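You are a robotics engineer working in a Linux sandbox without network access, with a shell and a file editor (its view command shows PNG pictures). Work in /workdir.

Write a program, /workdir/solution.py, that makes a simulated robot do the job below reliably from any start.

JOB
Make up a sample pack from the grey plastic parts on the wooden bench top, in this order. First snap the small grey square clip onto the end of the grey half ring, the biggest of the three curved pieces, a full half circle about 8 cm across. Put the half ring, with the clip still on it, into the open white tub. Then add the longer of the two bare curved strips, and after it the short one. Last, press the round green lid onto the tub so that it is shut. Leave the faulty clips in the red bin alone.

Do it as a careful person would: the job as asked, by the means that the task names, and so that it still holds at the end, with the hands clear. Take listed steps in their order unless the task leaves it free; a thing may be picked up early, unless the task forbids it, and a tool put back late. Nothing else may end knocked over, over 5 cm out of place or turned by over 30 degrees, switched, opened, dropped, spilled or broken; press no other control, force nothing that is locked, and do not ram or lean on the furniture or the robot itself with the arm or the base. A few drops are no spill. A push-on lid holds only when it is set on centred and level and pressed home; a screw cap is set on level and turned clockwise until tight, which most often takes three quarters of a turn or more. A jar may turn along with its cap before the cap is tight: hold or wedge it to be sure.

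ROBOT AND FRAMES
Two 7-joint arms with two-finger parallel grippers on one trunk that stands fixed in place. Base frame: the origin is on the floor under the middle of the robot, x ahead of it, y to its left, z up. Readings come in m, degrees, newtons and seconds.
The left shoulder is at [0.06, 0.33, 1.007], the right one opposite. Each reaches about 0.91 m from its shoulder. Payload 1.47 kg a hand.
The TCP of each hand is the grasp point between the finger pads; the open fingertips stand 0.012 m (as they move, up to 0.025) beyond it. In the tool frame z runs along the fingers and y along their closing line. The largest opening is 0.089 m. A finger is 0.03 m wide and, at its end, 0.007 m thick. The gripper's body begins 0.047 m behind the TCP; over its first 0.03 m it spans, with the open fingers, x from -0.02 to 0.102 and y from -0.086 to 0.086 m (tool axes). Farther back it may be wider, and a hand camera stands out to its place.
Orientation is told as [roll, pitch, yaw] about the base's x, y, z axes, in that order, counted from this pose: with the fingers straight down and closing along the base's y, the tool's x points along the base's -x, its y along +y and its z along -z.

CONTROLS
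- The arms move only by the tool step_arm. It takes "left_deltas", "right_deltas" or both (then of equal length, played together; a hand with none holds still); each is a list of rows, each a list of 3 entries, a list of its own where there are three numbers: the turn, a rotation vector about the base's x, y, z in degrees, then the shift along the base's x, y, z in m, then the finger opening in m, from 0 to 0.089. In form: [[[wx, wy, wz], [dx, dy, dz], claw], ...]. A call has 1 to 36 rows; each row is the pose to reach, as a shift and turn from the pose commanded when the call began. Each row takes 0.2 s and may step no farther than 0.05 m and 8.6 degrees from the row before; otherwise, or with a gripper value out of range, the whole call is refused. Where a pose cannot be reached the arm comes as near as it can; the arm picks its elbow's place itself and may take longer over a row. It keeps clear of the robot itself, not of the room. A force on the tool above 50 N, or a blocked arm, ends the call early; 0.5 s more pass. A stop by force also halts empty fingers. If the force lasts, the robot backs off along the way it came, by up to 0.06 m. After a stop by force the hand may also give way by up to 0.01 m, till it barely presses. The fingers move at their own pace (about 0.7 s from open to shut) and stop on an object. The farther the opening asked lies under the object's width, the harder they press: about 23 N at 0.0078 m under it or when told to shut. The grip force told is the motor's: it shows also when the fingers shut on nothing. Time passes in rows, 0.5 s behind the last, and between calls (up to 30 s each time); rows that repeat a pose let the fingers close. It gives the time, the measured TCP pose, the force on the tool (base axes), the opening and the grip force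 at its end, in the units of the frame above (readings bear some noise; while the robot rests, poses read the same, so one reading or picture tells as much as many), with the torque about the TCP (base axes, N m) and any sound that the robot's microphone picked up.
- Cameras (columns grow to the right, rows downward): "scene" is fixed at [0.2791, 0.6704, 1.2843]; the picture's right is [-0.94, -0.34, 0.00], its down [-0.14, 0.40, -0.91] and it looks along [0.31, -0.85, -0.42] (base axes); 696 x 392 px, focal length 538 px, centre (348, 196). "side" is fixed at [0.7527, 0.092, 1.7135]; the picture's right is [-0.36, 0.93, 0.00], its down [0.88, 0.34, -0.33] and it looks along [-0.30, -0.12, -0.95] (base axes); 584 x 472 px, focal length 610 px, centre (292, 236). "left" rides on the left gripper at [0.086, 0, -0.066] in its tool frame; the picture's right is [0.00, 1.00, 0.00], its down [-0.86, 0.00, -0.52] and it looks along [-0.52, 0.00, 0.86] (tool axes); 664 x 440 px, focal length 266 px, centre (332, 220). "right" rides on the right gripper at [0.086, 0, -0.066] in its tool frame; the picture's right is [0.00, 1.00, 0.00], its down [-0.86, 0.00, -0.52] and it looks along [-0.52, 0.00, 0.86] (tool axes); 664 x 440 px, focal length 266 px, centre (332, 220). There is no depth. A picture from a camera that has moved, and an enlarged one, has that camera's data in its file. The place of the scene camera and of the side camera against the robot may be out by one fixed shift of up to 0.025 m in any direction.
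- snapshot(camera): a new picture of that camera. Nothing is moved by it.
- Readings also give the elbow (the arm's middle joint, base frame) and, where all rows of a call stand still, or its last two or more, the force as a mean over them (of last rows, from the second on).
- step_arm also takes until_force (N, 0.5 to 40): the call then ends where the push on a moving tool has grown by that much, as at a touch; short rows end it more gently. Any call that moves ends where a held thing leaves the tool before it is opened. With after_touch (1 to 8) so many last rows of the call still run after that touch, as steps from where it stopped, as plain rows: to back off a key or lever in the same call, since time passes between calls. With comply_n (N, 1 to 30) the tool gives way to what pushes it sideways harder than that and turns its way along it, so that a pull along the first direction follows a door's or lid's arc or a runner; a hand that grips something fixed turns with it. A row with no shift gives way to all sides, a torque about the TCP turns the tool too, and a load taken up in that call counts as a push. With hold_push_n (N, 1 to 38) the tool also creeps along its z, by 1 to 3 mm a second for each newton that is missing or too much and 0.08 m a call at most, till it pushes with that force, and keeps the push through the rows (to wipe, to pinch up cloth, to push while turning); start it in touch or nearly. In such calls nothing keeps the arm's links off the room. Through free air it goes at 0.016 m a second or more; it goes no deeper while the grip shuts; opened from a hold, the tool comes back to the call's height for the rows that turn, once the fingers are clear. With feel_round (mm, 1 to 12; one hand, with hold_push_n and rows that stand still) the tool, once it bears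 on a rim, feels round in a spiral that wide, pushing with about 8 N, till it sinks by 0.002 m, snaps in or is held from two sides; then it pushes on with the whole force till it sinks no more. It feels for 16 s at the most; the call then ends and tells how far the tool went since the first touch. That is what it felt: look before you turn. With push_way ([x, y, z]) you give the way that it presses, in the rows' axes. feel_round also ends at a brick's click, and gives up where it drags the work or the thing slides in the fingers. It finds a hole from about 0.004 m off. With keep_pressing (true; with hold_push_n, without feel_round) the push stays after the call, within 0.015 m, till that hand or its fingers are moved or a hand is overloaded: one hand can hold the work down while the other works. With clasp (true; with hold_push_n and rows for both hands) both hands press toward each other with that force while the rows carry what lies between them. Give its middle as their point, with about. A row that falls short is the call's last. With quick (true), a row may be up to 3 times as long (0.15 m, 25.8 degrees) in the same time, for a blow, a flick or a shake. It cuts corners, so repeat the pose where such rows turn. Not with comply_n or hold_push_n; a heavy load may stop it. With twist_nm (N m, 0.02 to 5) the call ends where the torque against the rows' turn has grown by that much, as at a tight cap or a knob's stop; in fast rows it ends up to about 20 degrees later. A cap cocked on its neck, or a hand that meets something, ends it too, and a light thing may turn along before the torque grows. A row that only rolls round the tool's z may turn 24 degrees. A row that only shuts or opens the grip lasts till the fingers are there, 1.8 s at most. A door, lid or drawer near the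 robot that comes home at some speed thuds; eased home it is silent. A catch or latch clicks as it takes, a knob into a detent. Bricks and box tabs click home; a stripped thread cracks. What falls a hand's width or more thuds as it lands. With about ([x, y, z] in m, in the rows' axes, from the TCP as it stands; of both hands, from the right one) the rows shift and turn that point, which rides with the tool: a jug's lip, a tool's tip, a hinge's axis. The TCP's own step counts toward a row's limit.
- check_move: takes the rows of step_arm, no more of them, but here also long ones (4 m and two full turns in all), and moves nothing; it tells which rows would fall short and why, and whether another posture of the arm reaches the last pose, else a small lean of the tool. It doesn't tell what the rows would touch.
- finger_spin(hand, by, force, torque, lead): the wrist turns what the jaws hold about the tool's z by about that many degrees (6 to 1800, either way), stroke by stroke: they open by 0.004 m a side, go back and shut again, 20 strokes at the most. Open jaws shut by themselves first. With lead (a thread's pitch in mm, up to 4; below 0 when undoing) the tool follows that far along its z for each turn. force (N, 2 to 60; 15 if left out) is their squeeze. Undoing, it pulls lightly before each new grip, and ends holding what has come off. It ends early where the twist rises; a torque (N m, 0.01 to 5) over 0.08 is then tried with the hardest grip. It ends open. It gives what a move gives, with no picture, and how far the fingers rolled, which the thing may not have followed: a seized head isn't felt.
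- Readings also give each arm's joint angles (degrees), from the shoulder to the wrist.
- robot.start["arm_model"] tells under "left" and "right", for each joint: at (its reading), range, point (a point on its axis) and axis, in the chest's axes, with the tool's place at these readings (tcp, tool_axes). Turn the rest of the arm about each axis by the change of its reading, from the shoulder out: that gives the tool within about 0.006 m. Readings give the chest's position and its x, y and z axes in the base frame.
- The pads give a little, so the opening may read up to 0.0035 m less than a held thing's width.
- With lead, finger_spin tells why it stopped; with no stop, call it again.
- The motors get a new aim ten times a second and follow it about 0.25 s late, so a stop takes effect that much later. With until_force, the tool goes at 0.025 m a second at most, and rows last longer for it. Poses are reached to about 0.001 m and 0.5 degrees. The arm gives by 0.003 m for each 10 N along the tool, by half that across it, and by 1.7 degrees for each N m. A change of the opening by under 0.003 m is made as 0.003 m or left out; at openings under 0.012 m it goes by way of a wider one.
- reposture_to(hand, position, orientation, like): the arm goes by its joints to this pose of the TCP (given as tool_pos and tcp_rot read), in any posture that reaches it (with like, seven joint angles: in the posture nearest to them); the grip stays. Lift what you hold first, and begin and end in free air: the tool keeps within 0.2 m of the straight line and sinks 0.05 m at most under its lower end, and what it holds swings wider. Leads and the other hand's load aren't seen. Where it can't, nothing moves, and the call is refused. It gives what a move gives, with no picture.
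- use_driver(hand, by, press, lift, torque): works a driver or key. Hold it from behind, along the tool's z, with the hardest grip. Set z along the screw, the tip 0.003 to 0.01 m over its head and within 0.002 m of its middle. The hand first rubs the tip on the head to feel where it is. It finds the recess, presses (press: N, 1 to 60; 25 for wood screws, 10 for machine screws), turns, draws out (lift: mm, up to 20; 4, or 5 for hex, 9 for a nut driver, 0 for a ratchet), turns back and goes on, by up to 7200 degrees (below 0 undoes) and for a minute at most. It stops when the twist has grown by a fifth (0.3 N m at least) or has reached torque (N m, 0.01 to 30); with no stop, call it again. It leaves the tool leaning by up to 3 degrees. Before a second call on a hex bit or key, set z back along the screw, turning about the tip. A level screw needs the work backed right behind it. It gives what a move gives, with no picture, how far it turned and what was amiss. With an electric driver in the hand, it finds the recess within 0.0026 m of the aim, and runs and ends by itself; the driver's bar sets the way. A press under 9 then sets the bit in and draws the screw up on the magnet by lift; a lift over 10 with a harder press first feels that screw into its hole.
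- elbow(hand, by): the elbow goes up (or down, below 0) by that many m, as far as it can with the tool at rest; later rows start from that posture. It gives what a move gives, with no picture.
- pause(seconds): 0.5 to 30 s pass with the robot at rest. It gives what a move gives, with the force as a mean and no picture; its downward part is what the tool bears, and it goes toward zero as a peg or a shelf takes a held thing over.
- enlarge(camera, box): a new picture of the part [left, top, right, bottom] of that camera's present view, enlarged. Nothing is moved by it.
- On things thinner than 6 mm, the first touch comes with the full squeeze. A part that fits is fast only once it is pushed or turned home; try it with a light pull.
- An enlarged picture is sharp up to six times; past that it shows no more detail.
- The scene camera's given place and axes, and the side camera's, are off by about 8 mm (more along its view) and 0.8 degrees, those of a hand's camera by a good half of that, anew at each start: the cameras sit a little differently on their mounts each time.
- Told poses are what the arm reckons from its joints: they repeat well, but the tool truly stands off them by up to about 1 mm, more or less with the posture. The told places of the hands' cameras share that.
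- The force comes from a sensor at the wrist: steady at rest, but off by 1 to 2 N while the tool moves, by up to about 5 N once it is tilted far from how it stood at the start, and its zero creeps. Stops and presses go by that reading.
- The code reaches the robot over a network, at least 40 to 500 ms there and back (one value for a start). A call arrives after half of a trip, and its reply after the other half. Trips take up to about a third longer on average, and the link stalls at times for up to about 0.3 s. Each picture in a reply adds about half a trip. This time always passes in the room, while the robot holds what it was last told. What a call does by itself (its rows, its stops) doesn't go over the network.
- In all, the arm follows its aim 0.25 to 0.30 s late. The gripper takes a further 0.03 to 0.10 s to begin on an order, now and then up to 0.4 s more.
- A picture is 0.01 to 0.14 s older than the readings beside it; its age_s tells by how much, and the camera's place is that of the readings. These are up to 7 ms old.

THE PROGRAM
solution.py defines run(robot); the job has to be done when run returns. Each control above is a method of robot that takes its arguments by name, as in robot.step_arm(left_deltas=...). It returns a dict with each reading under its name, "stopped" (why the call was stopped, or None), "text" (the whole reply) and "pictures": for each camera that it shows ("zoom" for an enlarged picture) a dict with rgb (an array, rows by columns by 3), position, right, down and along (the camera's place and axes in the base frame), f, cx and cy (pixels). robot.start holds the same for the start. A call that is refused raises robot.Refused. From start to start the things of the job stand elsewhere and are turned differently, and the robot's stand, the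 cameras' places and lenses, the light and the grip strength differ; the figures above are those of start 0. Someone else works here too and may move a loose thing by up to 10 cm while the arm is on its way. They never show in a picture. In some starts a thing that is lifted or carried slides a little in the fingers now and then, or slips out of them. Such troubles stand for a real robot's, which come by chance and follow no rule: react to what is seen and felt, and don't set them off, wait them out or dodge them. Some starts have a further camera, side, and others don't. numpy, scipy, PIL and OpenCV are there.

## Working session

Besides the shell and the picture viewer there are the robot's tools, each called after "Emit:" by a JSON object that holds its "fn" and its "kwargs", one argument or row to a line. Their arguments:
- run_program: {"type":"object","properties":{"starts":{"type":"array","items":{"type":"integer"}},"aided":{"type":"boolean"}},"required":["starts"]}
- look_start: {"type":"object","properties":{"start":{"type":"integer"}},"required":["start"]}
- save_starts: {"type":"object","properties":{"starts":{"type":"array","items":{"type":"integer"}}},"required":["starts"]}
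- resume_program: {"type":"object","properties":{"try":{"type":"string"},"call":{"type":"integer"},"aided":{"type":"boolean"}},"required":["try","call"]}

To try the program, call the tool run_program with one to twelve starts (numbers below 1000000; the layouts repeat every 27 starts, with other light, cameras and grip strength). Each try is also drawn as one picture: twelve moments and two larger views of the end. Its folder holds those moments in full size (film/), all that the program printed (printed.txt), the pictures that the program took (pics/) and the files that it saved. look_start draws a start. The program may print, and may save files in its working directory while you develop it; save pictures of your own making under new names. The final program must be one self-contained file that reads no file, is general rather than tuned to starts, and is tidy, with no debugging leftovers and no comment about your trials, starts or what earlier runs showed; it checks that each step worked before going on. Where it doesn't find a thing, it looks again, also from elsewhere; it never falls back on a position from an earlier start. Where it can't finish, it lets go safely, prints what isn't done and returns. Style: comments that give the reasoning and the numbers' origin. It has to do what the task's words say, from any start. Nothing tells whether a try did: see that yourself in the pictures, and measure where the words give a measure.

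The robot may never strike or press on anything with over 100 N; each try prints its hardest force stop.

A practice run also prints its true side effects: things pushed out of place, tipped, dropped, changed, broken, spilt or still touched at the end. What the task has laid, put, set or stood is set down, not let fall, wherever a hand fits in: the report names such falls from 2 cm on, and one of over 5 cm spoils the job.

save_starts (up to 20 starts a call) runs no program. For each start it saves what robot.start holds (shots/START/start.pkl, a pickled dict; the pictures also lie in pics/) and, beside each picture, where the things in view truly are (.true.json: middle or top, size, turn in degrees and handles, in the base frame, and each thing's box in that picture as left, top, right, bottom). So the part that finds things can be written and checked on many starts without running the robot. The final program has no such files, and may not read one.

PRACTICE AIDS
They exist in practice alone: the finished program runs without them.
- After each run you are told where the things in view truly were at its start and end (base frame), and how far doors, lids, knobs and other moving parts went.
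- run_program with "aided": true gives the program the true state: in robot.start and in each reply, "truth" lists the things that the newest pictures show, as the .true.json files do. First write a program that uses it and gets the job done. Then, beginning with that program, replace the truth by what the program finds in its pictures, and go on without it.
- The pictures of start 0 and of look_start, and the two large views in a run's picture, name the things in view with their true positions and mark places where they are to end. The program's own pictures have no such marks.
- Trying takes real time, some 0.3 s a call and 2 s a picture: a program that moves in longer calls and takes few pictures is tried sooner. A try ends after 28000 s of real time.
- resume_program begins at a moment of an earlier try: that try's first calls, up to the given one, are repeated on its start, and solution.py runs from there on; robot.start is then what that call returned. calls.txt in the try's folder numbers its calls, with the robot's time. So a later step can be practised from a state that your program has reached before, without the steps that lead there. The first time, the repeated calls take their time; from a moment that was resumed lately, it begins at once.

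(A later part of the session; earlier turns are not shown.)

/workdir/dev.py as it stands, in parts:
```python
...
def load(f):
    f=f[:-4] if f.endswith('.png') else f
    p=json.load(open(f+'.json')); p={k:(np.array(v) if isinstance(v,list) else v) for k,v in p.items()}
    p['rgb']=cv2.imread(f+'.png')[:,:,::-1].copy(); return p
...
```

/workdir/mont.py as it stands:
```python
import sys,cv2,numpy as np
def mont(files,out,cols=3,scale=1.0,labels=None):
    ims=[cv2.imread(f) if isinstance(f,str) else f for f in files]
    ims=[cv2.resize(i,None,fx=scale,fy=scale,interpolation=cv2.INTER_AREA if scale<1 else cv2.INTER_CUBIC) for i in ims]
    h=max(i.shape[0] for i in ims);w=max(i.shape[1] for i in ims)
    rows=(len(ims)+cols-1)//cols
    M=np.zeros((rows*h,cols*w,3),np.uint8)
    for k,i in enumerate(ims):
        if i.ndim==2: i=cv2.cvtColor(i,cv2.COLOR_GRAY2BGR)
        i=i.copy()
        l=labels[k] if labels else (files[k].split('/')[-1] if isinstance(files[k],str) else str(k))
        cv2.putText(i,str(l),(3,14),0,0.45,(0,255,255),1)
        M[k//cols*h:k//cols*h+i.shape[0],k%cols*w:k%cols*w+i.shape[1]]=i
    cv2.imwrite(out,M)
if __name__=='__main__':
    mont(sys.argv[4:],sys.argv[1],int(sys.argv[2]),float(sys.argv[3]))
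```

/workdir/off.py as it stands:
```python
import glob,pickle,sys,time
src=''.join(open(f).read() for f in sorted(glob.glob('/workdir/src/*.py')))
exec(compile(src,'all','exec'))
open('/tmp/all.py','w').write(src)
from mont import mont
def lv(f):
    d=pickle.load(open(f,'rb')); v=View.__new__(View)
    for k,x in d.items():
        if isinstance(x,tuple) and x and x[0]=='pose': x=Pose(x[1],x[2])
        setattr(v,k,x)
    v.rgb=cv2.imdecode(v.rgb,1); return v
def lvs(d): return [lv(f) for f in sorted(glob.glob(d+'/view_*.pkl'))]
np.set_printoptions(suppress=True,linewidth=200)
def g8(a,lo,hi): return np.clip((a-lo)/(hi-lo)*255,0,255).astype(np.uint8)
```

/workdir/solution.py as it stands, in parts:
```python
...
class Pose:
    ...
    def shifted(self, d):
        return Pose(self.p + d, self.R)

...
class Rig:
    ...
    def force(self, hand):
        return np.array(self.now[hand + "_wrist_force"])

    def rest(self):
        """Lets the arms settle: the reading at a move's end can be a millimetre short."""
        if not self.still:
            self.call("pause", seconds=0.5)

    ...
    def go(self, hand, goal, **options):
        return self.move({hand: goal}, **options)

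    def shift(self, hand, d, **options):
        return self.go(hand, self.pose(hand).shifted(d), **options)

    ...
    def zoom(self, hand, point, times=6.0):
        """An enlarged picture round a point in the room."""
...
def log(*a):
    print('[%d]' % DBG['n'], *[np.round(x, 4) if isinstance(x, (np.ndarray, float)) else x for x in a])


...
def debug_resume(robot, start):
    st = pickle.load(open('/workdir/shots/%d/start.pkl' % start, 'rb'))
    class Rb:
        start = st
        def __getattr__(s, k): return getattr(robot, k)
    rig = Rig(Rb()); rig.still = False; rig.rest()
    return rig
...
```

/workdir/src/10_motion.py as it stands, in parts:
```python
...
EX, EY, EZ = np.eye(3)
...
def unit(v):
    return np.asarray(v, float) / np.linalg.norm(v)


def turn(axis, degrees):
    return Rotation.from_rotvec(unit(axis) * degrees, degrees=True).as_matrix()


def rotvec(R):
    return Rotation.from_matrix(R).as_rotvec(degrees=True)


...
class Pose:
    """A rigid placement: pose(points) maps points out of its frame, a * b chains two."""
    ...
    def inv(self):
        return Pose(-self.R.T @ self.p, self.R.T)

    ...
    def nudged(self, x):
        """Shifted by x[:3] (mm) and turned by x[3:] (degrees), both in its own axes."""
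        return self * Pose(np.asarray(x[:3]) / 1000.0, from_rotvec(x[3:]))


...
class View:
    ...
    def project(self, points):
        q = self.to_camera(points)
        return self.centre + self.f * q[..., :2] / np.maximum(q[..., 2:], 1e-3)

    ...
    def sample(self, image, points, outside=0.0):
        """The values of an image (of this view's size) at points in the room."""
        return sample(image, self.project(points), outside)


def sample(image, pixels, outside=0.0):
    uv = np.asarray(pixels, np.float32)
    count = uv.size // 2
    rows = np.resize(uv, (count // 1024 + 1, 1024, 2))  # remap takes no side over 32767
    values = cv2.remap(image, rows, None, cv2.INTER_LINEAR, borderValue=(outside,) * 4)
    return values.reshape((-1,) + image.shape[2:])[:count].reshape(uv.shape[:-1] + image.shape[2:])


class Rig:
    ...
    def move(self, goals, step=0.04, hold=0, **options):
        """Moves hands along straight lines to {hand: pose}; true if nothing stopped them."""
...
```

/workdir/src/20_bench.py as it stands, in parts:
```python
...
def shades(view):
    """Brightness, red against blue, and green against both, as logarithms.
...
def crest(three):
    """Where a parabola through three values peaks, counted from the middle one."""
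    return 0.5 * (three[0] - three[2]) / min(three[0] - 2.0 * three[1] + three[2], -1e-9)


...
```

Emit:
{"fn": "run_program", "kwargs": {
  "starts": [1,28]
}}

```text
start 1: the program ran to its end; ended at 75 s after 62 calls; force stops 0; side effects: half ring is still touched; clip is still touched; picture: runs/012_start1/film.png
truly, at the start (base frame, m): half ring middle [0.662, 0.145, 0.824], turned -103.0 degrees; packing tub middle [0.842, -0.281, 0.858], turned -58.0 degrees; long curved strip middle [0.647, 0.215, 0.824], turned -168.0 degrees; short curved strip middle [0.556, 0.021, 0.824], turned -154.0 degrees; tub lid middle [0.54, -0.22, 0.824], turned 180.0 degrees; rubber stamp middle [0.518, 0.34, 0.859], turned -85.0 degrees; gauge block middle [0.548, -0.37, 0.83], turned -90.0 degrees; grey clip middle [0.63, -0.047, 0.822], turned 180.0 degrees
truly, at the end (base frame, m): half ring middle [0.536, 0.053, 0.876], turned -90.0 degrees; packing tub middle [0.842, -0.281, 0.858], turned -58.0 degrees; long curved strip middle [0.647, 0.215, 0.824], turned -168.0 degrees; short curved strip middle [0.556, 0.021, 0.824], turned -154.0 degrees; grey clip middle [0.575, 0.03, 0.9], turned -90.0 degrees; tub lid middle [0.54, -0.22, 0.824], turned 180.0 degrees; blue sorting bin middle [0.848, -0.03, 0.857], turned -90.0 degrees; yellow sorting bin middle [0.848, 0.1, 0.857], turned -90.0 degrees; rubber stamp middle [0.518, 0.34, 0.859], turned -85.0 degrees; half-moulded clip middle [0.831, 0.221, 0.826], turned -80.0 degrees; red reject bin middle [0.848, 0.23, 0.857], turned -90.0 degrees; gauge block middle [0.548, -0.37, 0.83], turned -90.0 degrees; ink pad middle [0.548, 0.46, 0.828], turned -90.0 degrees; bottom second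 parts cabinet drawer middle [0.963, -0.022, 1.149], slid to 0.0 (shut 0.0, open 0.125); bottom left parts cabinet drawer middle [0.963, 0.075, 1.149], slid to 0.0 (shut 0.0, open 0.125)
truly, parts that move: left packing bench drawer slides from 0 (shut) to 365 (open) mm: 0 at the start, 0 to 0 on the way, 0 at the end; red peak marker slides from 0 (shut) to 25 (open) mm: 0 at the start, 0 to 0 on the way, 0 at the end; pull tester fork slides from 0 (shut) to 25 (open) mm: -0 at the start, -0 to -0 on the way, -0 at the end; bottom right parts cabinet drawer slides from 0 (shut) to 125 (open) mm: 0 at the start, 0 to 0 on the way, 0 at the end; bottom third parts cabinet drawer slides from 0 (shut) to 125 (open) mm: 0 at the start, 0 to 0 on the way, 0 at the end; bottom second parts cabinet drawer slides from 0 (shut) to 125 (open) mm: 0 at the start, 0 to 0 on the way, 0 at the end; bottom left parts cabinet drawer slides from 0 (shut) to 125 (open) mm: 0 at the start, 0 to 0 on the way, 0 at the end
.1, 105.0] F[0.4, 0.1, -0.2] op0.0199/0 q[20, 30, -4, 89, 3, 60, -59]  
   #24 t34 step_  l [0.6371, 0.1529, 0.8868] [0.1, -0.1, 55.1] F[-0.1, 0.0, 0.2] op0.0199/0 q[13, 30, 4, 89, -2, 60, -106]  
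   #27 t36 step_  l [0.6383, 0.1526, 0.8542] [-0.2, 0.0, 54.9] F[0.0, 0.1, -0.3] op0.0199/0 q[15, 32, 2, 91, -1, 56, -107]  
   #30 t40 step_ {'until_force': 3} l [0.6377, 0.1523, 0.8462] [-0.1, 0.0, 54.9] F[-0.4, 0.0, 0.7] op0.0199/0 q[15, 32, 2, 92, -1, 55, -107] STOP stopped in row 6 (left hand): the force on the tool changed by as much as was asked; the commanded pose now li 
   #31 t41 step_  l [0.6377, 0.1523, 0.8461] [-0.1, 0.0, 54.9] F[0.0, -0.1, 0.3] op0.0056/28 q[15, 32, 2, 92, -1, 55, -107]  
[32] left [ 0.0206 -0.005   0.0215] [ 1.700528e+02 -5.871990e+01  5.120000e-02]
   #34 t44 step_  l [0.6371, 0.2121, 0.916] [-0.2, 0.0, 54.9] F[0.0, -0.1, 0.5] op0.0056/27 q[10, 25, 1, 91, 0, 62, -113]  
   #37 t47 step_  r [0.6302, -0.0577, 0.887] [-0.1, -0.1, -140.3] F[0.0, 0.2, 0.4] op0.0260/0 q[29, 36, -4, 79, 3, 64, -16]  
   #40 t51 step_  r [0.6306, -0.058, 0.886] [0.0, 0.1, -89.7] F[0.3, 0.4, -0.1] op0.0260/0 q[22, 36, 4, 80, -3, 64, -63]  
   #43 t54 step_  r [0.6294, -0.0576, 0.8545] [0.0, 0.1, -89.8] F[-0.2, 0.1, 0.1] op0.0260/0 q[21, 37, 4, 82, -3, 59, -62]  
   #46 t58 step_ {'until_force': 3} r [0.6303, -0.0573, 0.8463] [0.0, 0.1, -90.3] F[-0.1, 0.7, 0.7] op0.0260/0 q[22, 38, 4, 82, -3, 58, -62] STOP stopped in row 7 (right hand): the force on the tool changed by as much as was asked; the commanded pose now l 
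   #47 t59 step_  r [0.6303, -0.0573, 0.8464] [0.0, 0.1, -90.3] F[0.1, 0.5, 0.5] op0.0144/28 q[22, 38, 4, 83, -3, 58, -62]  
[48] right [ 0.0173 -0.0004  0.0231] [-1.799991e+02  4.712000e-01 -1.571000e-01]
   #50 t62 step_  r [0.629, -0.1177, 0.9152] [0.0, -0.3, -90.3] F[-0.1, 0.2, -0.1] op0.0144/28 q[17, 29, 4, 85, -2, 65, -67]  
   #53 t66 repos  l [0.5281, 0.1116, 0.9392] [38.3, 25.9, 151.0] F[-0.3, 0.1, 0.1] op0.0056/27 q[-32, 9, 44, 122, 49, 53, -59]  
   #54 t69 repos  r [0.6165, -0.046, 0.9461] [44.9, 0.4, 0.0] F[0.2, 0.1, 0.5] op0.0144/28 q[-35, 41, 63, 101, 9, 43, -169]  
   #55 t70 step_  l [0.5288, 0.0511, 0.9091] [37.7, 25.8, 150.9] F[0.1, -0.3, 0.5] op0.0056/27 q[-25, 16, 46, 121, 48, 41, -55] | r [0.598, 0.0134, 0.9171] [44.8, 0.0, -0.4] F[0.5, -0.1, -0.2] op0.0144/28 q[-31, 48, 66, 104, -3, 33, -159]  
   #59 t73 step_  r [0.5856, 0.0135, 0.9166] [44.8, 0.1, -0.3] F[0.3, -0.1, 0.1] op0.0144/28 q[-32, 47, 67, 107, -2, 32, -158]

start 28: the program ran to its end; ended at 75 s after 62 calls; force stops 0; side effects: half ring is still touched; clip is still touched; picture: runs/012_start28/film.png
truly, at the start (base frame, m): half ring middle [0.662, 0.145, 0.824], turned -103.0 degrees; packing tub middle [0.842, -0.281, 0.858], turned -58.0 degrees; long curved strip middle [0.647, 0.215, 0.824], turned -168.0 degrees; short curved strip middle [0.556, 0.021, 0.824], turned -154.0 degrees; tub lid middle [0.54, -0.22, 0.824], turned 180.0 degrees; gauge block middle [0.548, -0.37, 0.83], turned -90.0 degrees; red peak marker middle [0.601, -0.502, 0.839], slid to 0.0 (shut 0.0, open 0.025); pull tester fork middle [0.597, -0.52, 0.839], slid to -0.0 (shut 0.0, open 0.025); grey clip middle [0.63, -0.047, 0.822], turned 180.0 degrees; rubber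 stamp middle [0.518, 0.34, 0.859], turned -85.0 degrees
truly, at the end (base frame, m): half ring middle [0.537, 0.053, 0.877], turned -90.0 degrees; packing tub middle [0.842, -0.281, 0.858], turned -58.0 degrees; long curved strip middle [0.647, 0.215, 0.824], turned -168.0 degrees; short curved strip middle [0.556, 0.021, 0.824], turned -154.0 degrees; grey clip middle [0.575, 0.031, 0.898], turned -90.0 degrees; tub lid middle [0.54, -0.22, 0.824], turned 180.0 degrees; blue sorting bin middle [0.848, -0.03, 0.857], turned -90.0 degrees; yellow sorting bin middle [0.848, 0.1, 0.857], turned -90.0 degrees; rubber stamp middle [0.518, 0.34, 0.859], turned -85.0 degrees; red reject bin middle [0.848, 0.23, 0.857], turned -90.0 degrees; half-moulded clip middle [0.866, 0.247, 0.826], turned -150.0 degrees; gauge block middle [0.548, -0.37, 0.83], turned -90.0 degrees; ink pad middle [0.548, 0.46, 0.828], turned -90.0 degrees; bottom second parts cabinet drawer middle [0.963, -0.022, 1.149], slid to 0.0 (shut 0.0, open 0.125); bottom left parts cabinet drawer middle [0.963, 0.075, 1.149], slid to 0.0 (shut 0.0, open 0.125)
truly, parts that move: red peak marker slides from 0 (shut) to 25 (open) mm: 0 at the start, 0 to 0 on the way, 0 at the end; pull tester fork slides from 0 (shut) to 25 (open) mm: -0 at the start, -0 to -0 on the way, -0 at the end; bottom third parts cabinet drawer slides from 0 (shut) to 125 (open) mm: 0 at the start, 0 to 0 on the way, 0 at the end; desk lamp switch slides from 0 (shut) to 2 (open) mm: -0 at the start, -0 to -0 on the way, -0 at the end; bottom second parts cabinet drawer slides from 0 (shut) to 125 (open) mm: 0 at the start, 0 to 0 on the way, 0 at the end; bottom left parts cabinet drawer slides from 0 (shut) to 125 (open) mm: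 0 at the start, 0 to 0 on the way, 0 at the end
7] [0.3, 0.1, 105.2] F[0.0, 0.2, 0.2] op0.0197/0 q[21, 30, -5, 89, 3, 60, -59]  
   #24 t35 step_  l [0.6373, 0.1531, 0.8857] [-0.2, -0.2, 54.8] F[0.1, 0.1, -0.1] op0.0197/0 q[14, 29, 3, 90, -2, 59, -106]  
   #27 t37 step_  l [0.6375, 0.1523, 0.8526] [0.2, 0.2, 55.0] F[-0.1, 0.0, -0.3] op0.0197/0 q[14, 32, 3, 91, -2, 56, -106]  
   #30 t40 step_ {'until_force': 3} l [0.6381, 0.152, 0.845] [0.1, 0.2, 55.0] F[0.0, 0.1, 0.4] op0.0197/0 q[14, 33, 3, 91, -2, 55, -106] STOP stopped in row 6 (left hand): the force on the tool changed by as much as was asked; the commanded pose now li 
   #31 t42 step_  l [0.6381, 0.1521, 0.8449] [0.1, 0.2, 55.0] F[0.0, 0.0, 0.0] op0.0055/23 q[14, 33, 3, 91, -2, 55, -106]  
[32] left [ 0.0205 -0.0046  0.0213] [-170.0421   58.5505   -0.2457]
   #34 t45 step_  l [0.6381, 0.2122, 0.9149] [-0.1, -0.1, 55.0] F[0.1, 0.0, -0.1] op0.0055/23 q[8, 25, 3, 91, -1, 62, -112]  
   #37 t48 step_  r [0.6295, -0.0576, 0.8855] [0.1, -0.3, -140.3] F[0.2, 0.1, 0.1] op0.0261/0 q[29, 36, -4, 80, 3, 64, -15]  
   #40 t52 step_  r [0.6305, -0.0579, 0.885] [0.0, 0.2, -89.9] F[0.4, 0.3, 0.0] op0.0261/0 q[21, 35, 4, 80, -3, 63, -63]  
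   #43 t54 step_  r [0.6297, -0.0581, 0.8532] [0.0, 0.2, -90.1] F[0.1, 0.4, -0.4] op0.0261/0 q[21, 37, 4, 82, -3, 59, -62]  
   #46 t58 step_ {'until_force': 3} r [0.6301, -0.0578, 0.8436] [-0.1, -0.1, -89.8] F[0.3, 0.1, 0.7] op0.0261/0 q[22, 38, 4, 82, -3, 58, -62] STOP stopped in row 7 (right hand): the force on the tool changed by as much as was asked; the commanded pose now l 
   #47 t60 step_  r [0.6302, -0.0578, 0.8438] [-0.1, -0.1, -89.8] F[0.3, 0.1, 0.7] op0.0145/24 q[22, 38, 4, 82, -3, 58, -62]  
[48] right [ 0.0178 -0.      0.0213] [ 1.798998e+02  3.138000e-01 -1.573000e-01]
   #50 t62 step_  r [0.6295, -0.1181, 0.9136] [-0.1, -0.2, -89.8] F[0.3, 0.1, 0.2] op0.0145/24 q[16, 29, 4, 85, -2, 65, -68]  
   #53 t66 repos  l [0.5283, 0.1117, 0.9386] [38.4, 25.9, 151.1] F[0.5, 0.3, 0.2] op0.0055/23 q[-32, 9, 44, 122, 49, 52, -59]  
   #54 t70 repos  r [0.6182, -0.0454, 0.9458] [45.0, -0.4, 0.3] F[0.3, 0.6, -0.9] op0.0145/24 q[-35, 42, 63, 101, 8, 42, -169]  
   #55 t71 step_  l [0.5282, 0.0505, 0.9086] [38.6, 25.7, 151.3] F[0.3, -0.2, -0.3] op0.0055/23 q[-25, 17, 46, 121, 49, 41, -56] | r [0.597, 0.0152, 0.9145] [44.9, -0.1, -0.1] F[0.0, 0.4, -0.7] op0.0145/24 q[-30, 49, 66, 104, -3, 33, -159]  
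   #59 t74 step_  r [0.5855, 0.015, 0.9144] [44.9, -0.1, -0.1] F[0.3, 0.5, -0.7] op0.0145/23 q[-32, 48, 67, 107, -2, 31, -159]
```

```bash
cd /workdir; grep -h "^\[" runs/012_start*/printed.txt | cut -c1-700; python - <<'E'
from off import *
for d in ('runs/012_start1','runs/012_start28'):
    V=lvs(d)[8:]
    mont([v.rgb[:,:,::-1] for v in V],'v/%s.png'%d[-2:],5,0.5,[v.n for v in V])
a=cv2.imread('v/t1.png');b=cv2.imread('v/28.png');cv2.imwrite('v/a.png',np.vstack([a,b]))
E
```

```text
[18] ['stopped', 'text', '4.40 times; it has an f, cx and cy of its own', 'pictures'] ['stopped', 'text', 'taken', 'pictures']
[18] calib 1260 0.1831 [-2.79 -1.58  3.65 -0.01 -0.09 -0.15  0.72 -2.71 -3.   -0.3  -0.01  0.25
[18] calib 1250 0.1663 [-2.72 -1.45  3.6   0.01 -0.1  -0.15  0.67 -2.65 -3.02 -0.29 -0.    0.26
[32] left [ 0.0206 -0.005   0.0215] [ 1.700528e+02 -5.871990e+01  5.120000e-02]
[48] right [ 0.0173 -0.0004  0.0231] [-1.799991e+02  4.712000e-01 -1.571000e-01]
[18] ['stopped', 'text', '4.40 times; it has an f, cx and cy of its own', 'pictures'] ['stopped', 'text', 'taken', 'pictures']
[18] calib 1020 0.251 [ 3.76 -5.75  9.86  0.64  0.18 -0.69  4.25  2.68 -3.47  0.72 -0.02  0.21
[18] calib 1239 0.2032 [ 3.76 -6.01 10.11  0.62  0.17 -0.71  4.53  2.12 -3.09  0.62 -0.07  0.23
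[32] left [ 0.0205 -0.0046  0.0213] [-170.0421   58.5505   -0.2457]
[48] right [ 0.0178 -0.      0.0213] [ 1.798998e+02  3.138000e-01 -1.573000e-01]
```

View /workdir/v/a.png

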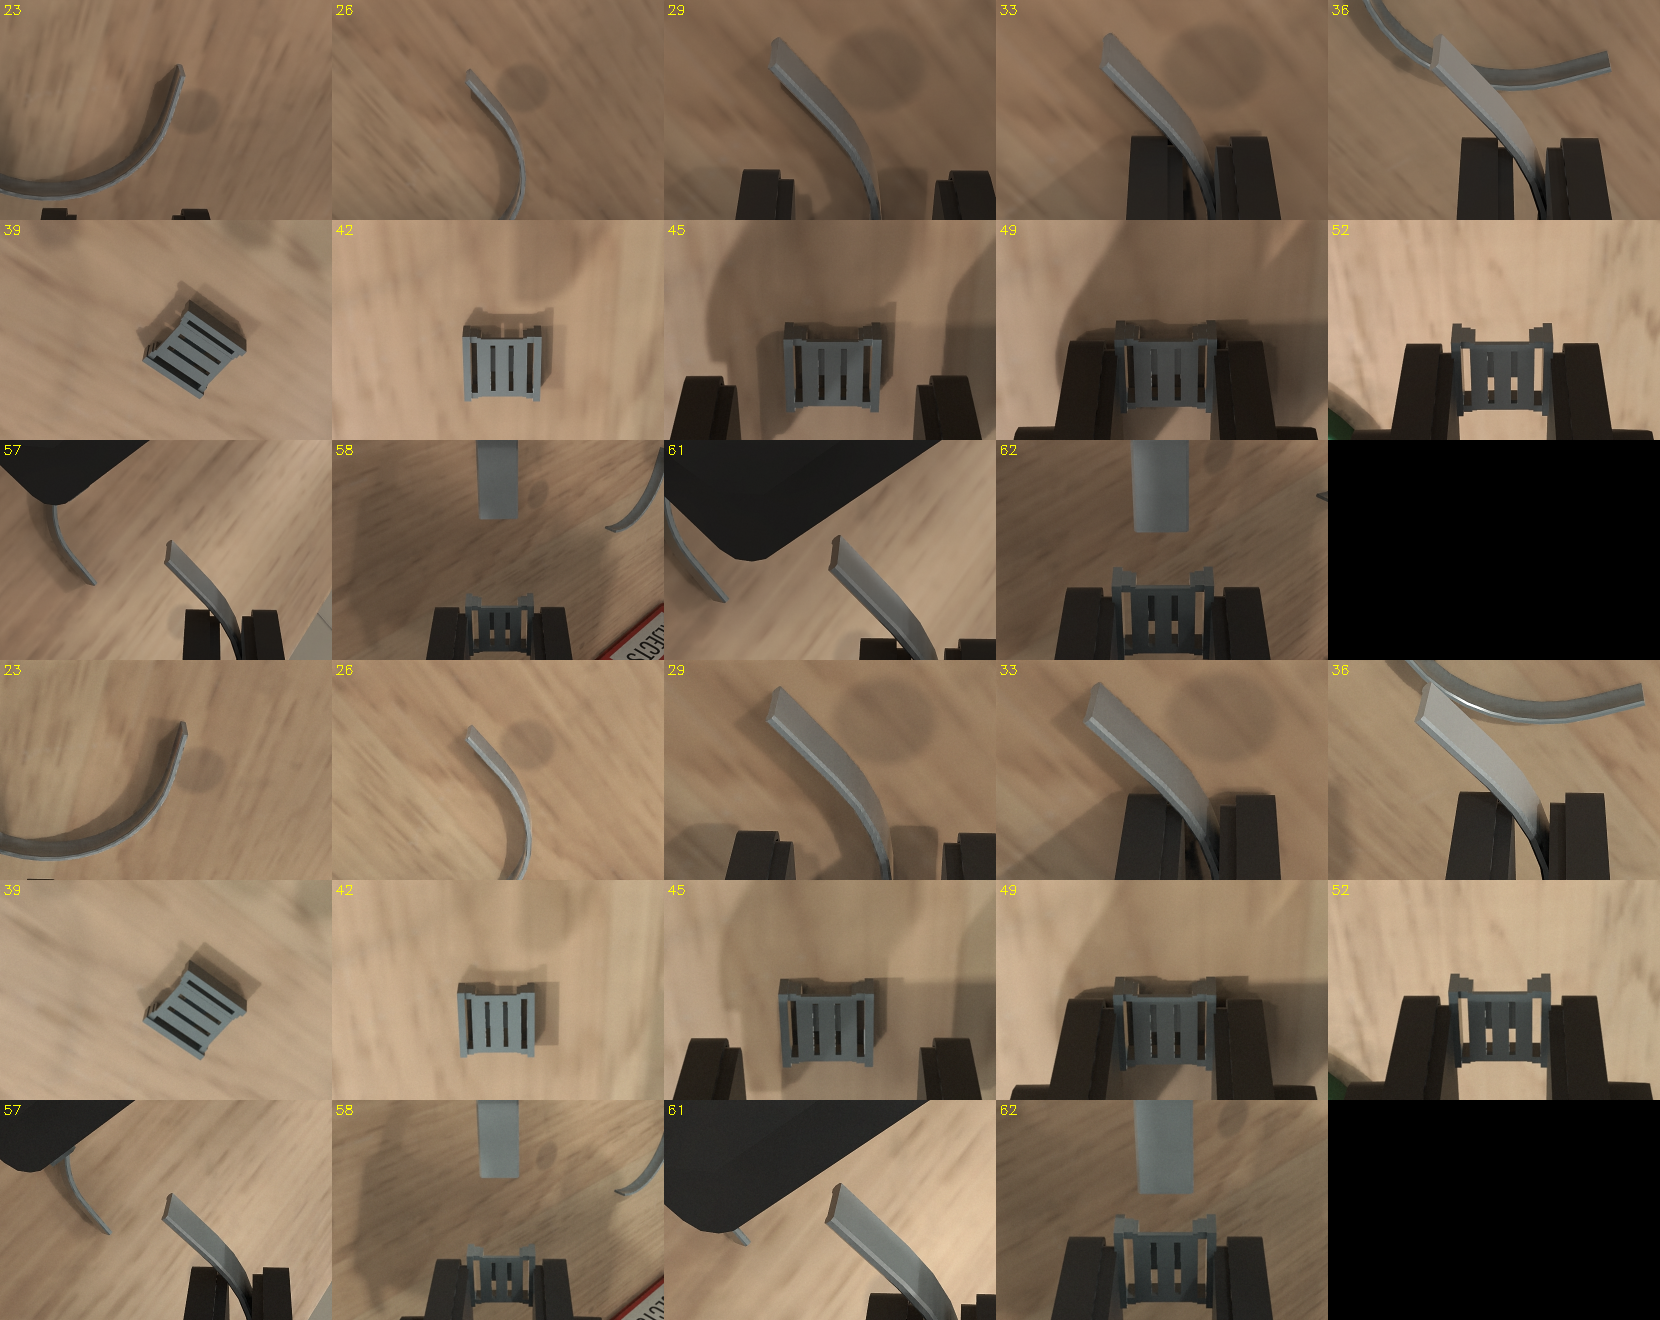

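```bash
cd /workdir; cat > src/30_parts.py <<'E'


# ---------------------------------------------------------------- the grey parts, seen closely

class Strip:
    """A curved strip with a straight tail, standing on edge; sizes measured in enlarged pictures.

    Its frame lies at the tail's root, half way up: x runs out along the tail, y toward the middle
    of the curve. A strip that lies on its other edge has its z pointing down.
    """
    TAIL, HIGH = 0.0125, 0.0074
    SECTION = np.array([(-0.70, 3.25), (-0.35, 3.70), (0.45, 3.70), (0.70, 3.30)]) / 1000.0  # (y, z)

    def __init__(self, name, radius, arc):
        self.name, self.radius, self.arc = name, radius, arc
        self.length = radius * np.radians(arc)
        self.centre = np.array([0.0, radius, 0.0])

    def stations(self, s):
        """Points at these lengths along the curve (below 0: on the tail), with tangents and normals."""
        s = np.atleast_1d(np.asarray(s, float))
        a = np.maximum(s, 0.0) / self.radius
        along = np.column_stack([np.cos(a), -np.sin(a), 0.0 * a])
        inward = np.column_stack([np.sin(a), np.cos(a), 0.0 * a])
        return self.centre - self.radius * inward - np.minimum(s, 0.0)[:, None] * EX, along, inward

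    def spine(self, step=0.002):
        return self.stations(np.arange(-self.TAIL, self.length, step))[0]

    def edges(self, eye, until=None):
        """Points on its outline as seen from eye, and the outline's direction at each."""
        s = np.arange(0.0005 - self.TAIL, self.length if until is None else until, 0.001)
        points, along, inward = self.stations(s)
        y, z = np.concatenate([self.SECTION, self.SECTION * (1, -1)]).T
        rim = points[:, None] + inward[:, None] * y[:, None] + EZ * z[:, None]
        across = np.einsum("skc,sc->sk", rim, np.cross(along, points - eye))
        sides = [rim[np.arange(len(s)), pick] for pick in (across.argmax(1), across.argmin(1))]
        # The tip's far edge closes the outline; the inner face is hollowed by 0.3 mm.
        far = 0.0004 if (eye[1] < 0.0) == (eye[0] > self.TAIL) else -0.0007
        tip = [(self.TAIL, far, z) for z in np.linspace(-0.0022, 0.0022, 8)]
        if eye[0] > self.TAIL:
            tip_end = [(self.TAIL, y, -np.sign(eye[2]) * self.HIGH / 2.0) for y in (-2e-4, 0.0, 2e-4, 4e-4)]
        else:
            tip_end = np.zeros((0, 3))
        return (np.concatenate(sides + [tip, tip_end]),
                np.concatenate([along, along, np.tile(EZ, (8, 1)), np.tile(EY, (len(tip_end), 1))]))


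RING = Strip("half ring", 0.0335, 180.0)
LONG = Strip("long strip", 0.0339, 97.0)
SHORT = Strip("short strip", 0.022, 66.0)


class Clip:
    """The square clip. Its frame lies in the middle of its mouth: x points out, z to the slots."""
    name, LONG, WIDE, HIGH = "clip", 0.0139, 0.0143, 0.00433
    # Edges of its left half that show from above and in front, in mm, measured in enlarged pictures.
    LINES = [((0.0, 6.0, -2.16), (0.0, 7.0, -2.16), 3),          # foot of the side rail
             ((0.0, 7.15, -1.9), (0.0, 7.15, 1.0), 3),
             ((-0.37, 4.75, -1.7), (-0.37, 5.65, -1.7), 2),      # wall beside the mouth
             ((-0.67, 3.88, -1.4), (-0.67, 3.88, 0.8), 3),
             ((-0.75, 0.5, 1.07), (-0.75, 3.4, 1.07), 4),        # lip of the slotted plate
             ((-1.43, 4.85, 1.7), (-1.43, 5.4, 1.7), 2),         # outer slot
             ((-2.2, 4.55, 1.7), (-11.5, 4.55, 1.7), 8),
             ((-2.6, 1.27, 1.7), (-11.2, 1.27, 1.7), 6),         # inner slot
             ((-2.6, 2.12, 1.7), (-11.2, 2.12, 1.7), 6),
             ((-2.04, 1.55, 1.7), (-2.04, 1.85, 1.7), 2),
             ((-11.8, 1.55, 1.7), (-11.8, 1.85, 1.7), 2),
             ((-13.13, 0.5, 1.7), (-13.13, 3.4, 1.7), 4),        # closed end
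             ((-13.9, 6.05, 2.16), (-13.9, 6.5, 2.16), 2)]

    def edges(self, eye, until=None):
        points = np.concatenate([np.linspace(a, b, n) for a, b, n in self.LINES]) / 1000.0
        along = np.concatenate([np.tile(unit(np.subtract(b, a)), (n, 1)) for a, b, n in self.LINES])
        return np.concatenate([points, points * (1, -1, 1)]), np.concatenate([along, along])


CLIP = Clip()


def slopes(view, blur):
    """How brightness and warmth change across and down the picture; a step of 1 gives about 1."""
    s = cv2.GaussianBlur(shades(view)[..., :2], (0, 0), blur) * np.float32([1.0, 1.5])
    gain = 1.25 * np.hypot(blur, 1.0)
    return np.dstack([cv2.Sobel(s, -1, 1, 0, ksize=1), cv2.Sobel(s, -1, 0, 1, ksize=1)]) * np.float32(gain)


def contrast(slope, pixels, normals):
    g = sample(slope, pixels)
    return np.linalg.norm(g[..., :2] * normals[..., :1] + g[..., 2:] * normals[..., 1:], axis=-1)


def project_edges(view, points, along):
    """Edge points in the picture, and the unit normal to the edge at each."""
    pixels = view.project(points)
    d = view.project(points + 1e-4 * along) - pixels
    return pixels, np.stack([-d[..., 1], d[..., 0]], -1) / (np.linalg.norm(d, axis=-1, keepdims=True) + 1e-9)


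def seen_edges(view, part, pose, until):
    return part.edges(pose.inv()(view.camera.p), until)


def best_of(views, part, poses, until=None, blur=2.0):
    """Of many poses, the one whose edges lie best on edges in the pictures."""
    p, R = np.array([q.p for q in poses]), np.array([q.R for q in poses])
    score = np.zeros(len(poses))
    for view in views:
        points, along = seen_edges(view, part, poses[len(poses) // 2], until)
        slope = slopes(view, blur)
        for k in range(0, len(poses), 5000):
            turned = R[k:k + 5000].transpose(0, 2, 1)
            edges = project_edges(view, points @ turned + p[k:k + 5000, None], along @ turned)
            score[k:k + 5000] += np.tanh(contrast(slope, *edges) / 0.25).mean(1)
    return poses[score.argmax()]


def fit(views, part, pose, leeway, until=None, reaches=(7.0, 4.0, 2.5)):
    """Draws a pose onto the nearest edges; leeway (mm, degrees) says how freely each axis may move.

    Gives the pose and the share of its edge points that lie on an edge in the pictures.
    """
    maps = [slopes(v, 0.7) for v in views]
    x = np.zeros(6)
    for reach in reaches:
        steps, found = np.arange(-reach, reach + 0.1, 0.5), []
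        for view, slope in zip(views, maps):
            now = pose.nudged(x)
            points, along = seen_edges(view, part, now, until)
            pixels, normals = project_edges(view, now(points), along @ now.R.T)
            profile = contrast(slope, pixels[:, None] + steps[:, None] * normals[:, None], normals[:, None])
            peak = (profile[:, 1:-1] >= profile[:, :-2]) & (profile[:, 1:-1] > profile[:, 2:])
            k = 1 + (peak * np.sqrt(profile[:, 1:-1]) / (1.0 + (steps[1:-1] / reach) ** 2)).argmax(1)
            three = np.take_along_axis(profile, k[:, None] + [-1, 0, 1], 1).T
            offset = steps[k] + 0.5 * np.clip(crest(three), -1.0, 1.0)
            found.append((view, points, pixels + offset[:, None] * normals, normals,
                          np.clip(three[1] / 0.15 - 0.3, 0.0, 1.0) * peak.any(1)))

        def misfit(x):
            now = pose.nudged(x)
            return np.concatenate([np.sum((v.project(now(q)) - at) * n, 1) * w / 0.7
                                   for v, q, at, n, w in found] + [x / leeway])

        x = least_squares(misfit, x, loss="cauchy", f_scale=reach / 2.5).x
    weights = np.concatenate([f[-1] for f in found])
    return pose.nudged(x), float(np.mean((weights > 0.3) & (np.abs(misfit(x)[:-6]) < 2.0 * weights)))
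E
sed -i 's/ \/ min(three\[0\] - 2.0 \* three\[1\] + three\[2\], -1e-9)/ \/ np.minimum(three[0] - 2.0 * three[1] + three[2], -1e-9)/' src/20_bench.py
cat >> off.py <<'E'
def gm(v,g=0.6): return np.ascontiguousarray((255*(v.rgb[:,:,::-1]/255.)**g).astype(np.uint8))
def draw(v,items,k=1,im=None):
    im=cv2.resize(gm(v),None,fx=k,fy=k,interpolation=cv2.INTER_CUBIC) if im is None else im
    for part,pose,until in items:
        for p in v.project(pose(seen_edges(v,part,pose,until)[0])):
            if abs(p).max()<5000: cv2.circle(im,tuple(np.int32(((p+0.5)*k-0.5)*16)),int(12*k),(0,0,255),-1,cv2.LINE_AA,4)
    return im
def ps(P): return '%s %s'%((P.p*1e3).round(2),rotvec(P.R).round(2))
E
cat > t3.py <<'E'
from off import *
ims=[]
for d in ('runs/012_start1','runs/012_start28'):
    V={v.n:v for v in lvs(d)}
    F=Pose([0,0,0],turn(EX,180))
    for n in (49,52,58,62):
        v=V[n]; t=time.time()
        ray=unit(np.array([0.018,0,0.023])-v.mount.p); ac=np.cross(ray,EY)
        C=[v.tool*Pose(np.array([0.018,y,0.0232])+a*ac+b*ray,turn(EY,p)@F.R) for y in (-6e-4,-3e-4,0,3e-4,6e-4) for a in np.arange(-0.003,0.003,0.0002) for b in np.arange(-0.004,0.0041,0.002) for p in (-4,0,4)]
        P=best_of([v],CLIP,C); P,q=fit([v],CLIP,P,np.array([3,1,3,0.7,5,0.7]))
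        print(n,ps(v.tool.inv()*P*F),q,round(time.time()-t,2))
    ims.append(draw(v,[(CLIP,P,None)],2))
    for ns in ((33,),(36,),(57,),(61,),(57,58),(61,62)):
        vs=[V[n] for n in ns]; v=vs[0]; t=time.time()
        C=[v.tool*Pose([0,-0.0314,z],turn(EY,p)@F.R@turn(EZ,phi))*Pose(-RING.centre) for phi in np.arange(32,44,0.4) for z in np.arange(0.018,0.025,0.0003) for p in (-2,0,2)]
        P=best_of(vs,RING,C,0.004); P,q=fit(vs,RING,P,np.array([1,1,1,1,3,2]),0.004)
        T=v.tool.inv()*P*Pose([RING.TAIL,0,0]); print(ns,ps(T*F),q,round(time.time()-t,2))
    ims+=[draw(v,[(RING,P,0.004)],2) for v in vs]
mont(ims,'v/a.png',3,0.5)
E
python t3.py
```

```text
49 [19.29 -0.07 20.87] [ 0.05  0.14 -0.04] 0.9893617021276596 0.12
52 [18.81 -0.09 21.49] [-0.03 -0.38 -0.07] 1.0 0.1
58 [18.84 -0.06 21.49] [-0.   -0.1   0.01] 1.0 0.09
62 [18.97 -0.06 21.34] [-0.07 -0.05 -0.08] 0.9574468085106383 0.1
(33,) [ 29.93 -12.46  22.46] [ -1.7   -0.57 -37.99] 0.9090909090909091 0.1
(36,) [ 29.97 -12.46  22.43] [ -1.86  -0.54 -38.06] 0.9545454545454546 0.1
(57,) [ 30.23 -12.41  22.04] [ -1.1   -0.49 -37.94] 0.9772727272727273 0.09
(61,) [ 30.01 -12.44  22.37] [ -1.65  -0.2  -37.91] 0.9772727272727273 0.1
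(57, 58) [ 30.57 -12.35  21.49] [ -0.64  -0.16 -37.78] 0.8928571428571429 0.13
(61, 62) [ 30.67 -12.39  21.53] [ -0.9    0.51 -37.25] 0.7619047619047619 0.12
49 [19.16  0.35 21.05] [0.11 0.33 0.18] 0.9680851063829787 0.09
52 [18.74  0.33 21.59] [0.01 0.24 0.15] 0.9680851063829787 0.09
58 [18.77  0.36 21.64] [-0.11  0.41  0.07] 0.9893617021276596 0.09
62 [18.87  0.37 21.49] [-0.03  0.38  0.1 ] 0.9574468085106383 0.1
(33,) [ 30.12 -13.06  22.73] [ -1.65  -0.59 -39.63] 0.9545454545454546 0.1
(36,) [ 30.05 -13.07  22.83] [ -1.26  -0.43 -39.5 ] 0.9545454545454546 0.1
(57,) [ 30.5  -12.95  22.14] [ -0.93  -0.35 -39.29] 0.9772727272727273 0.1
(61,) [ 30.5  -12.95  22.17] [ -0.82  -0.75 -39.41] 0.9772727272727273 0.1
(57, 58) [ 30.46 -12.99  20.59] [  0.48   0.2  -40.28] 0.5238095238095238 0.13
(61, 62) [ 30.67 -12.9   21.94] [ -0.7   -0.75 -39.39] 0.6071428571428571 0.12
```

View /workdir/v/a.png

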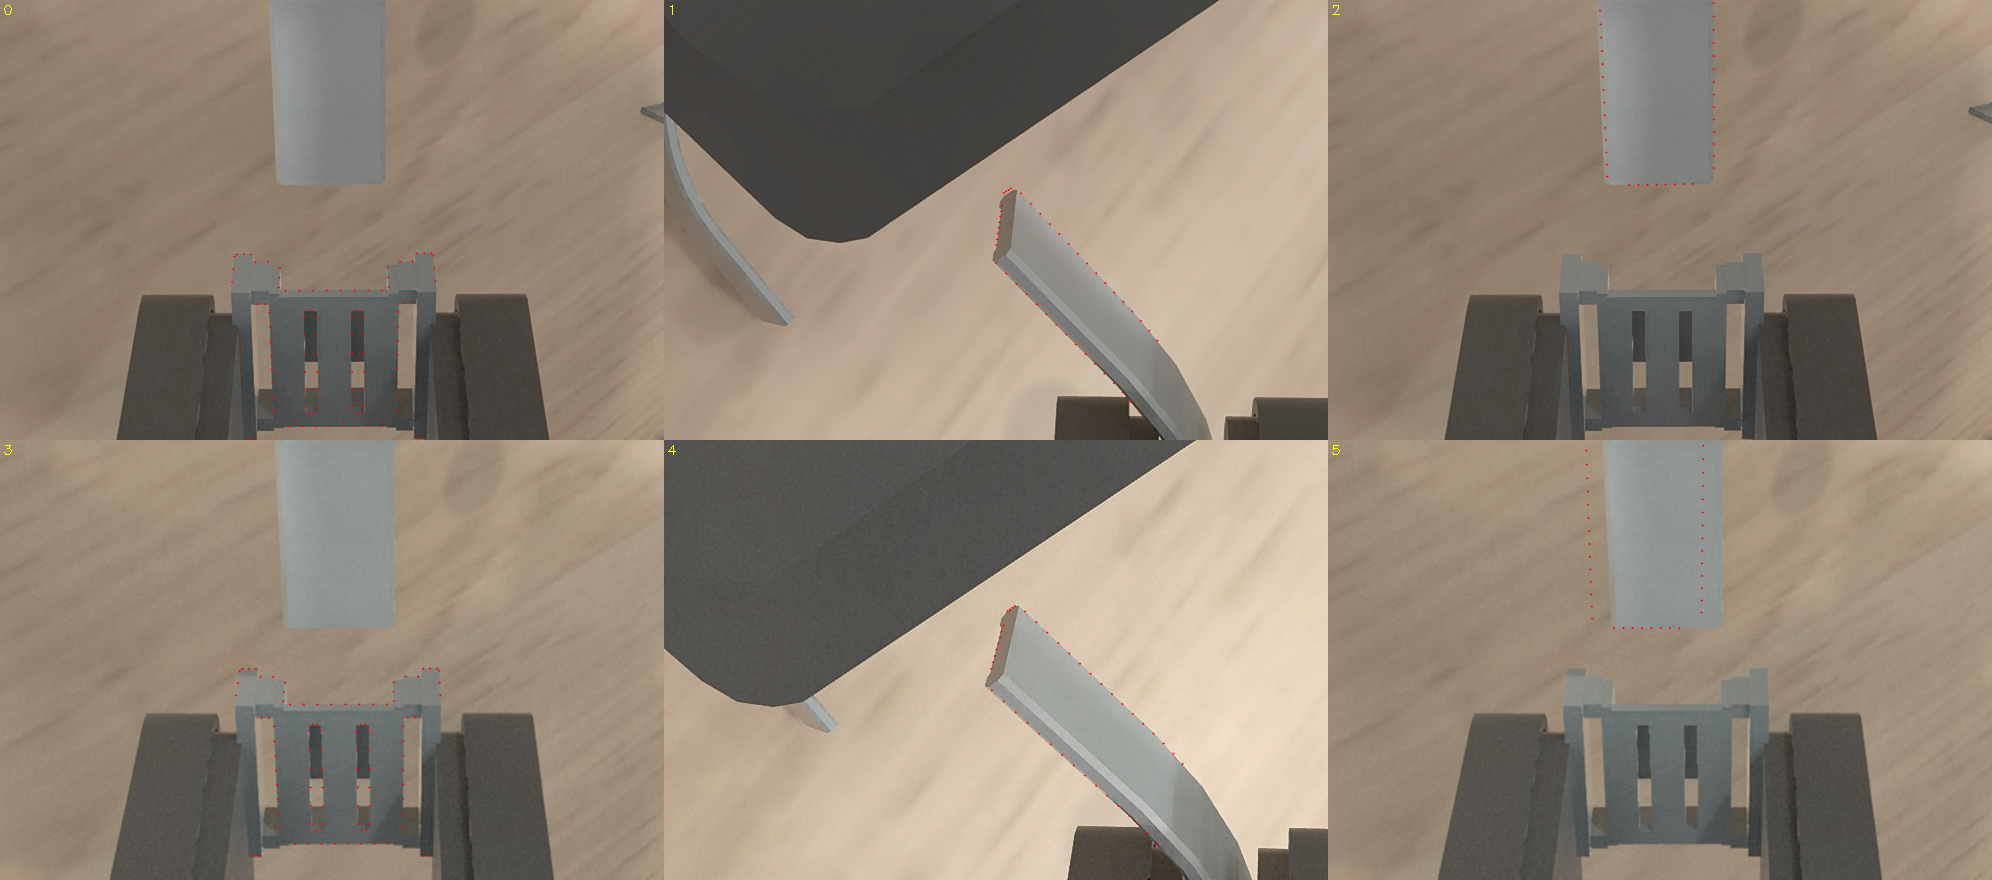

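```bash
cd /workdir; cat > t3.py <<'E'
from off import *
for d in ('runs/012_start1','runs/012_start28'):
    V={v.n:v for v in lvs(d)}
    for ns in ((42,45),(39,42,45)):
      for sc in (1.0,1.01,1.02,1.03):
        class K(Clip):
            def edges(s,eye,until=None):
                a,b=Clip.edges(s,eye); return a*sc,b
        vs=[V[n] for n in ns]
        C=[Pose([0.63+a,-0.04+b,0.8222+c],turn(EZ,90)) for a in np.arange(-0.002,0.002,0.0002) for b in np.arange(-0.002,0.002,0.0002) for c in (-1e-3,0,1e-3)]
        P=best_of(vs,K(),C)
        out=[]
        for v in vs:
            Q,q=fit([v],K(),P,np.array([3,3,3,.1,.1,2])); out.append((Q.p*1e3).round(2).tolist())
        print(sc,out)
E
python t3.py; grep -h -A1 calib runs/012_start*/printed.txt | cut -c1-200
```

```text
1.0 [[630.45, -38.46, 825.7], [630.17, -38.28, 825.71]]
1.01 [[630.44, -39.16, 824.43], [630.17, -38.98, 824.75]]
1.02 [[630.43, -39.86, 823.14], [630.17, -39.68, 823.79]]
1.03 [[630.43, -40.53, 821.9], [630.18, -40.37, 822.84]]
1.0 [[631.03, -39.03, 825.29], [630.45, -38.47, 825.7], [630.17, -38.3, 825.69]]
1.01 [[630.35, -39.4, 824.01], [630.44, -39.16, 824.43], [630.17, -38.98, 824.75]]
1.02 [[629.68, -39.77, 822.75], [630.43, -39.86, 823.14], [630.17, -39.68, 823.79]]
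1.03 [[629.01, -40.14, 821.49], [630.43, -40.54, 821.89], [630.18, -40.38, 822.83]]
1.0 [[629.42, -38.66, 823.73], [629.19, -38.86, 822.54]]
1.01 [[629.36, -39.37, 822.34], [629.14, -39.53, 821.52]]
1.02 [[629.31, -39.97, 821.13], [629.09, -40.18, 820.52]]
1.03 [[629.25, -40.62, 819.81], [629.05, -40.85, 819.5]]
1.0 [[629.99, -39.59, 822.63], [629.42, -38.68, 823.7], [629.19, -38.88, 822.52]]
1.01 [[629.32, -39.92, 821.32], [629.36, -39.37, 822.34], [629.14, -39.53, 821.52]]
1.02 [[628.64, -40.25, 820.01], [629.31, -39.97, 821.13], [629.09, -40.18, 820.52]]
1.03 [[627.97, -40.58, 818.69], [629.25, -40.62, 819.81], [629.05, -40.85, 819.5]]
[18] calib 1260 0.1831 [-2.79 -1.58  3.65 -0.01 -0.09 -0.15  0.72 -2.71 -3.   -0.3  -0.01  0.25
  1.12] 0.8211
[18] calib 1250 0.1663 [-2.72 -1.45  3.6   0.01 -0.1  -0.15  0.67 -2.65 -3.02 -0.29 -0.    0.26
  1.19] 0.8212
--
[18] calib 1020 0.251 [ 3.76 -5.75  9.86  0.64  0.18 -0.69  4.25  2.68 -3.47  0.72 -0.02  0.21
  0.55] 0.8206
[18] calib 1239 0.2032 [ 3.76 -6.01 10.11  0.62  0.17 -0.71  4.53  2.12 -3.09  0.62 -0.07  0.23
  0.31] 0.8203
```

```bash
cd /workdir; python - <<'E'
import re
s=open('src/30_parts.py').read()
a=s.index('    LINES = ['); b=s.index('    def edges(self, eye, until=None):\n        points = np.concatenate([np.linspace')
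blk=s[a:b]
blk=re.sub(r'-?\d+\.\d+',lambda m:repr(round(float(m.group())*1.015,2)),blk)
s=s[:a]+blk+s[b:]
s=s.replace('"clip", 0.0139, 0.0143, 0.00433','"clip", 0.0141, 0.0145, 0.0044')
open('src/30_parts.py','w').write(s)
E
cat > e3.py <<'E'
def ps(P): return '%s %s'%((P.p*1e3).round(2),rotvec(P.R).round(2))
def setup(robot,start=1):
    rig=debug_resume(robot,start); rig.claw={'left':0,'right':0}
    rig.mount={h:Pose(*m) for h,m in pickle.load(open('/workdir/runs/012_start%d/mount.pkl'%start,'rb')).items()}
    F=Pose([0,0,0],turn(EX,180))
    v=rig.zoom('right',rig.pose('right')([0.012,0,0.023]))
    ray=unit(np.array([0.018,0,0.023])-v.mount.p); ac=np.cross(ray,EY)
    C=[v.tool*Pose(np.array([0.018,y,0.0232])+a*ac+b*ray,turn(EY,p)@F.R) for y in (-6e-4,-3e-4,0,3e-4,6e-4) for a in np.arange(-0.003,0.003,0.0002) for b in np.arange(-0.004,0.0041,0.002) for p in (-4,0,4)]
    P,q=fit([v],CLIP,best_of([v],CLIP,C),np.array([3,1,3,0.7,5,0.7])); clip=v.tool.inv()*P; log('clip',ps(clip*F),q)
    v=rig.zoom('left',rig.pose('left')([0.026,-0.009,0.022]))
    C=[v.tool*Pose([0,-0.0314,z],turn(EY,p)@F.R@turn(EZ,phi))*Pose(-RING.centre) for phi in np.arange(32,44,0.4) for z in np.arange(0.018,0.025,0.0003) for p in (-2,0,2)]
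    ring,q=fit([v],RING,best_of([v],RING,C,0.004),np.array([1,1,1,1,3,2]),0.004); log('ring',ps(v.tool.inv()*ring*F),q)
    MATE=Pose([RING.TAIL,0,0],np.column_stack([-EX,-EZ,-EY]))
    vs=[]
    for d in (0.06,0.006):
        rig.go('right',ring*MATE*Pose([-d,0,0])*clip.inv())
        vs.append(rig.zoom('right',ring([RING.TAIL-0.004*(d>0.01),0,0])))
    g=np.arange(-0.003,0.003,0.0003)
    P=best_of(vs,RING,[ring*Pose([a,b,c]) for a in g for b in g for c in g],-0.002)
    P,q=fit(vs,RING,P,np.array([3,3,3,.5,2,.5]),-0.002); log('tail',ps(ring.inv()*P),q)
    return rig,clip,P,MATE
def run(robot):
    rig,clip,ring,MATE=setup(robot)
    M=ring*MATE
    def where():
        v=rig.zoom('right',M.p); Q=v.tool*clip
        C=[ring.shifted(Q.R@[a,b,0]) for a in np.arange(-0.002,0.003,0.0002) for b in np.arange(-0.001,0.0011,0.0002)]
        P,q=fit([v],RING,best_of([v],RING,C,-0.002),np.array([3,.02,3,.1,2,.1]),-0.002)
        return 'tip by arm %s by eye %s q%.2f'%((Q.inv()(M.p)*1e3).round(2),(Q.inv()((P*MATE).p)*1e3).round(2),q)
    for dy,dz in [(0,0),(0,-0.001),(0,0.001),(0,-0.002),(0,0.002),(0,-0.003),(0,0.003)]:
        rig.go('right',M*Pose([-0.004,-dy,-dz])*clip.inv()); log(dy,dz,'before',where())
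        rig.go('right',M*Pose([0.005,-dy,-dz])*clip.inv(),step=0.0005,until_force=1.5); rig.rest(); log('   after',where(),(M.R.T@rig.force('right')).round(1))
        rig.shift('right',M.R@[-0.006,0,0],step=0.002)
E
cat src/*.py e3.py > solution.py; tail -8 runs/012_start1/calls.txt | cut -c1-150
```

```text
55 70.4 s step_arm
56 71.6 s pause
57 71.8 s enlarge
58 72.0 s enlarge
59 73.2 s step_arm
60 74.4 s pause
61 74.5 s enlarge
62 74.8 s enlarge
```

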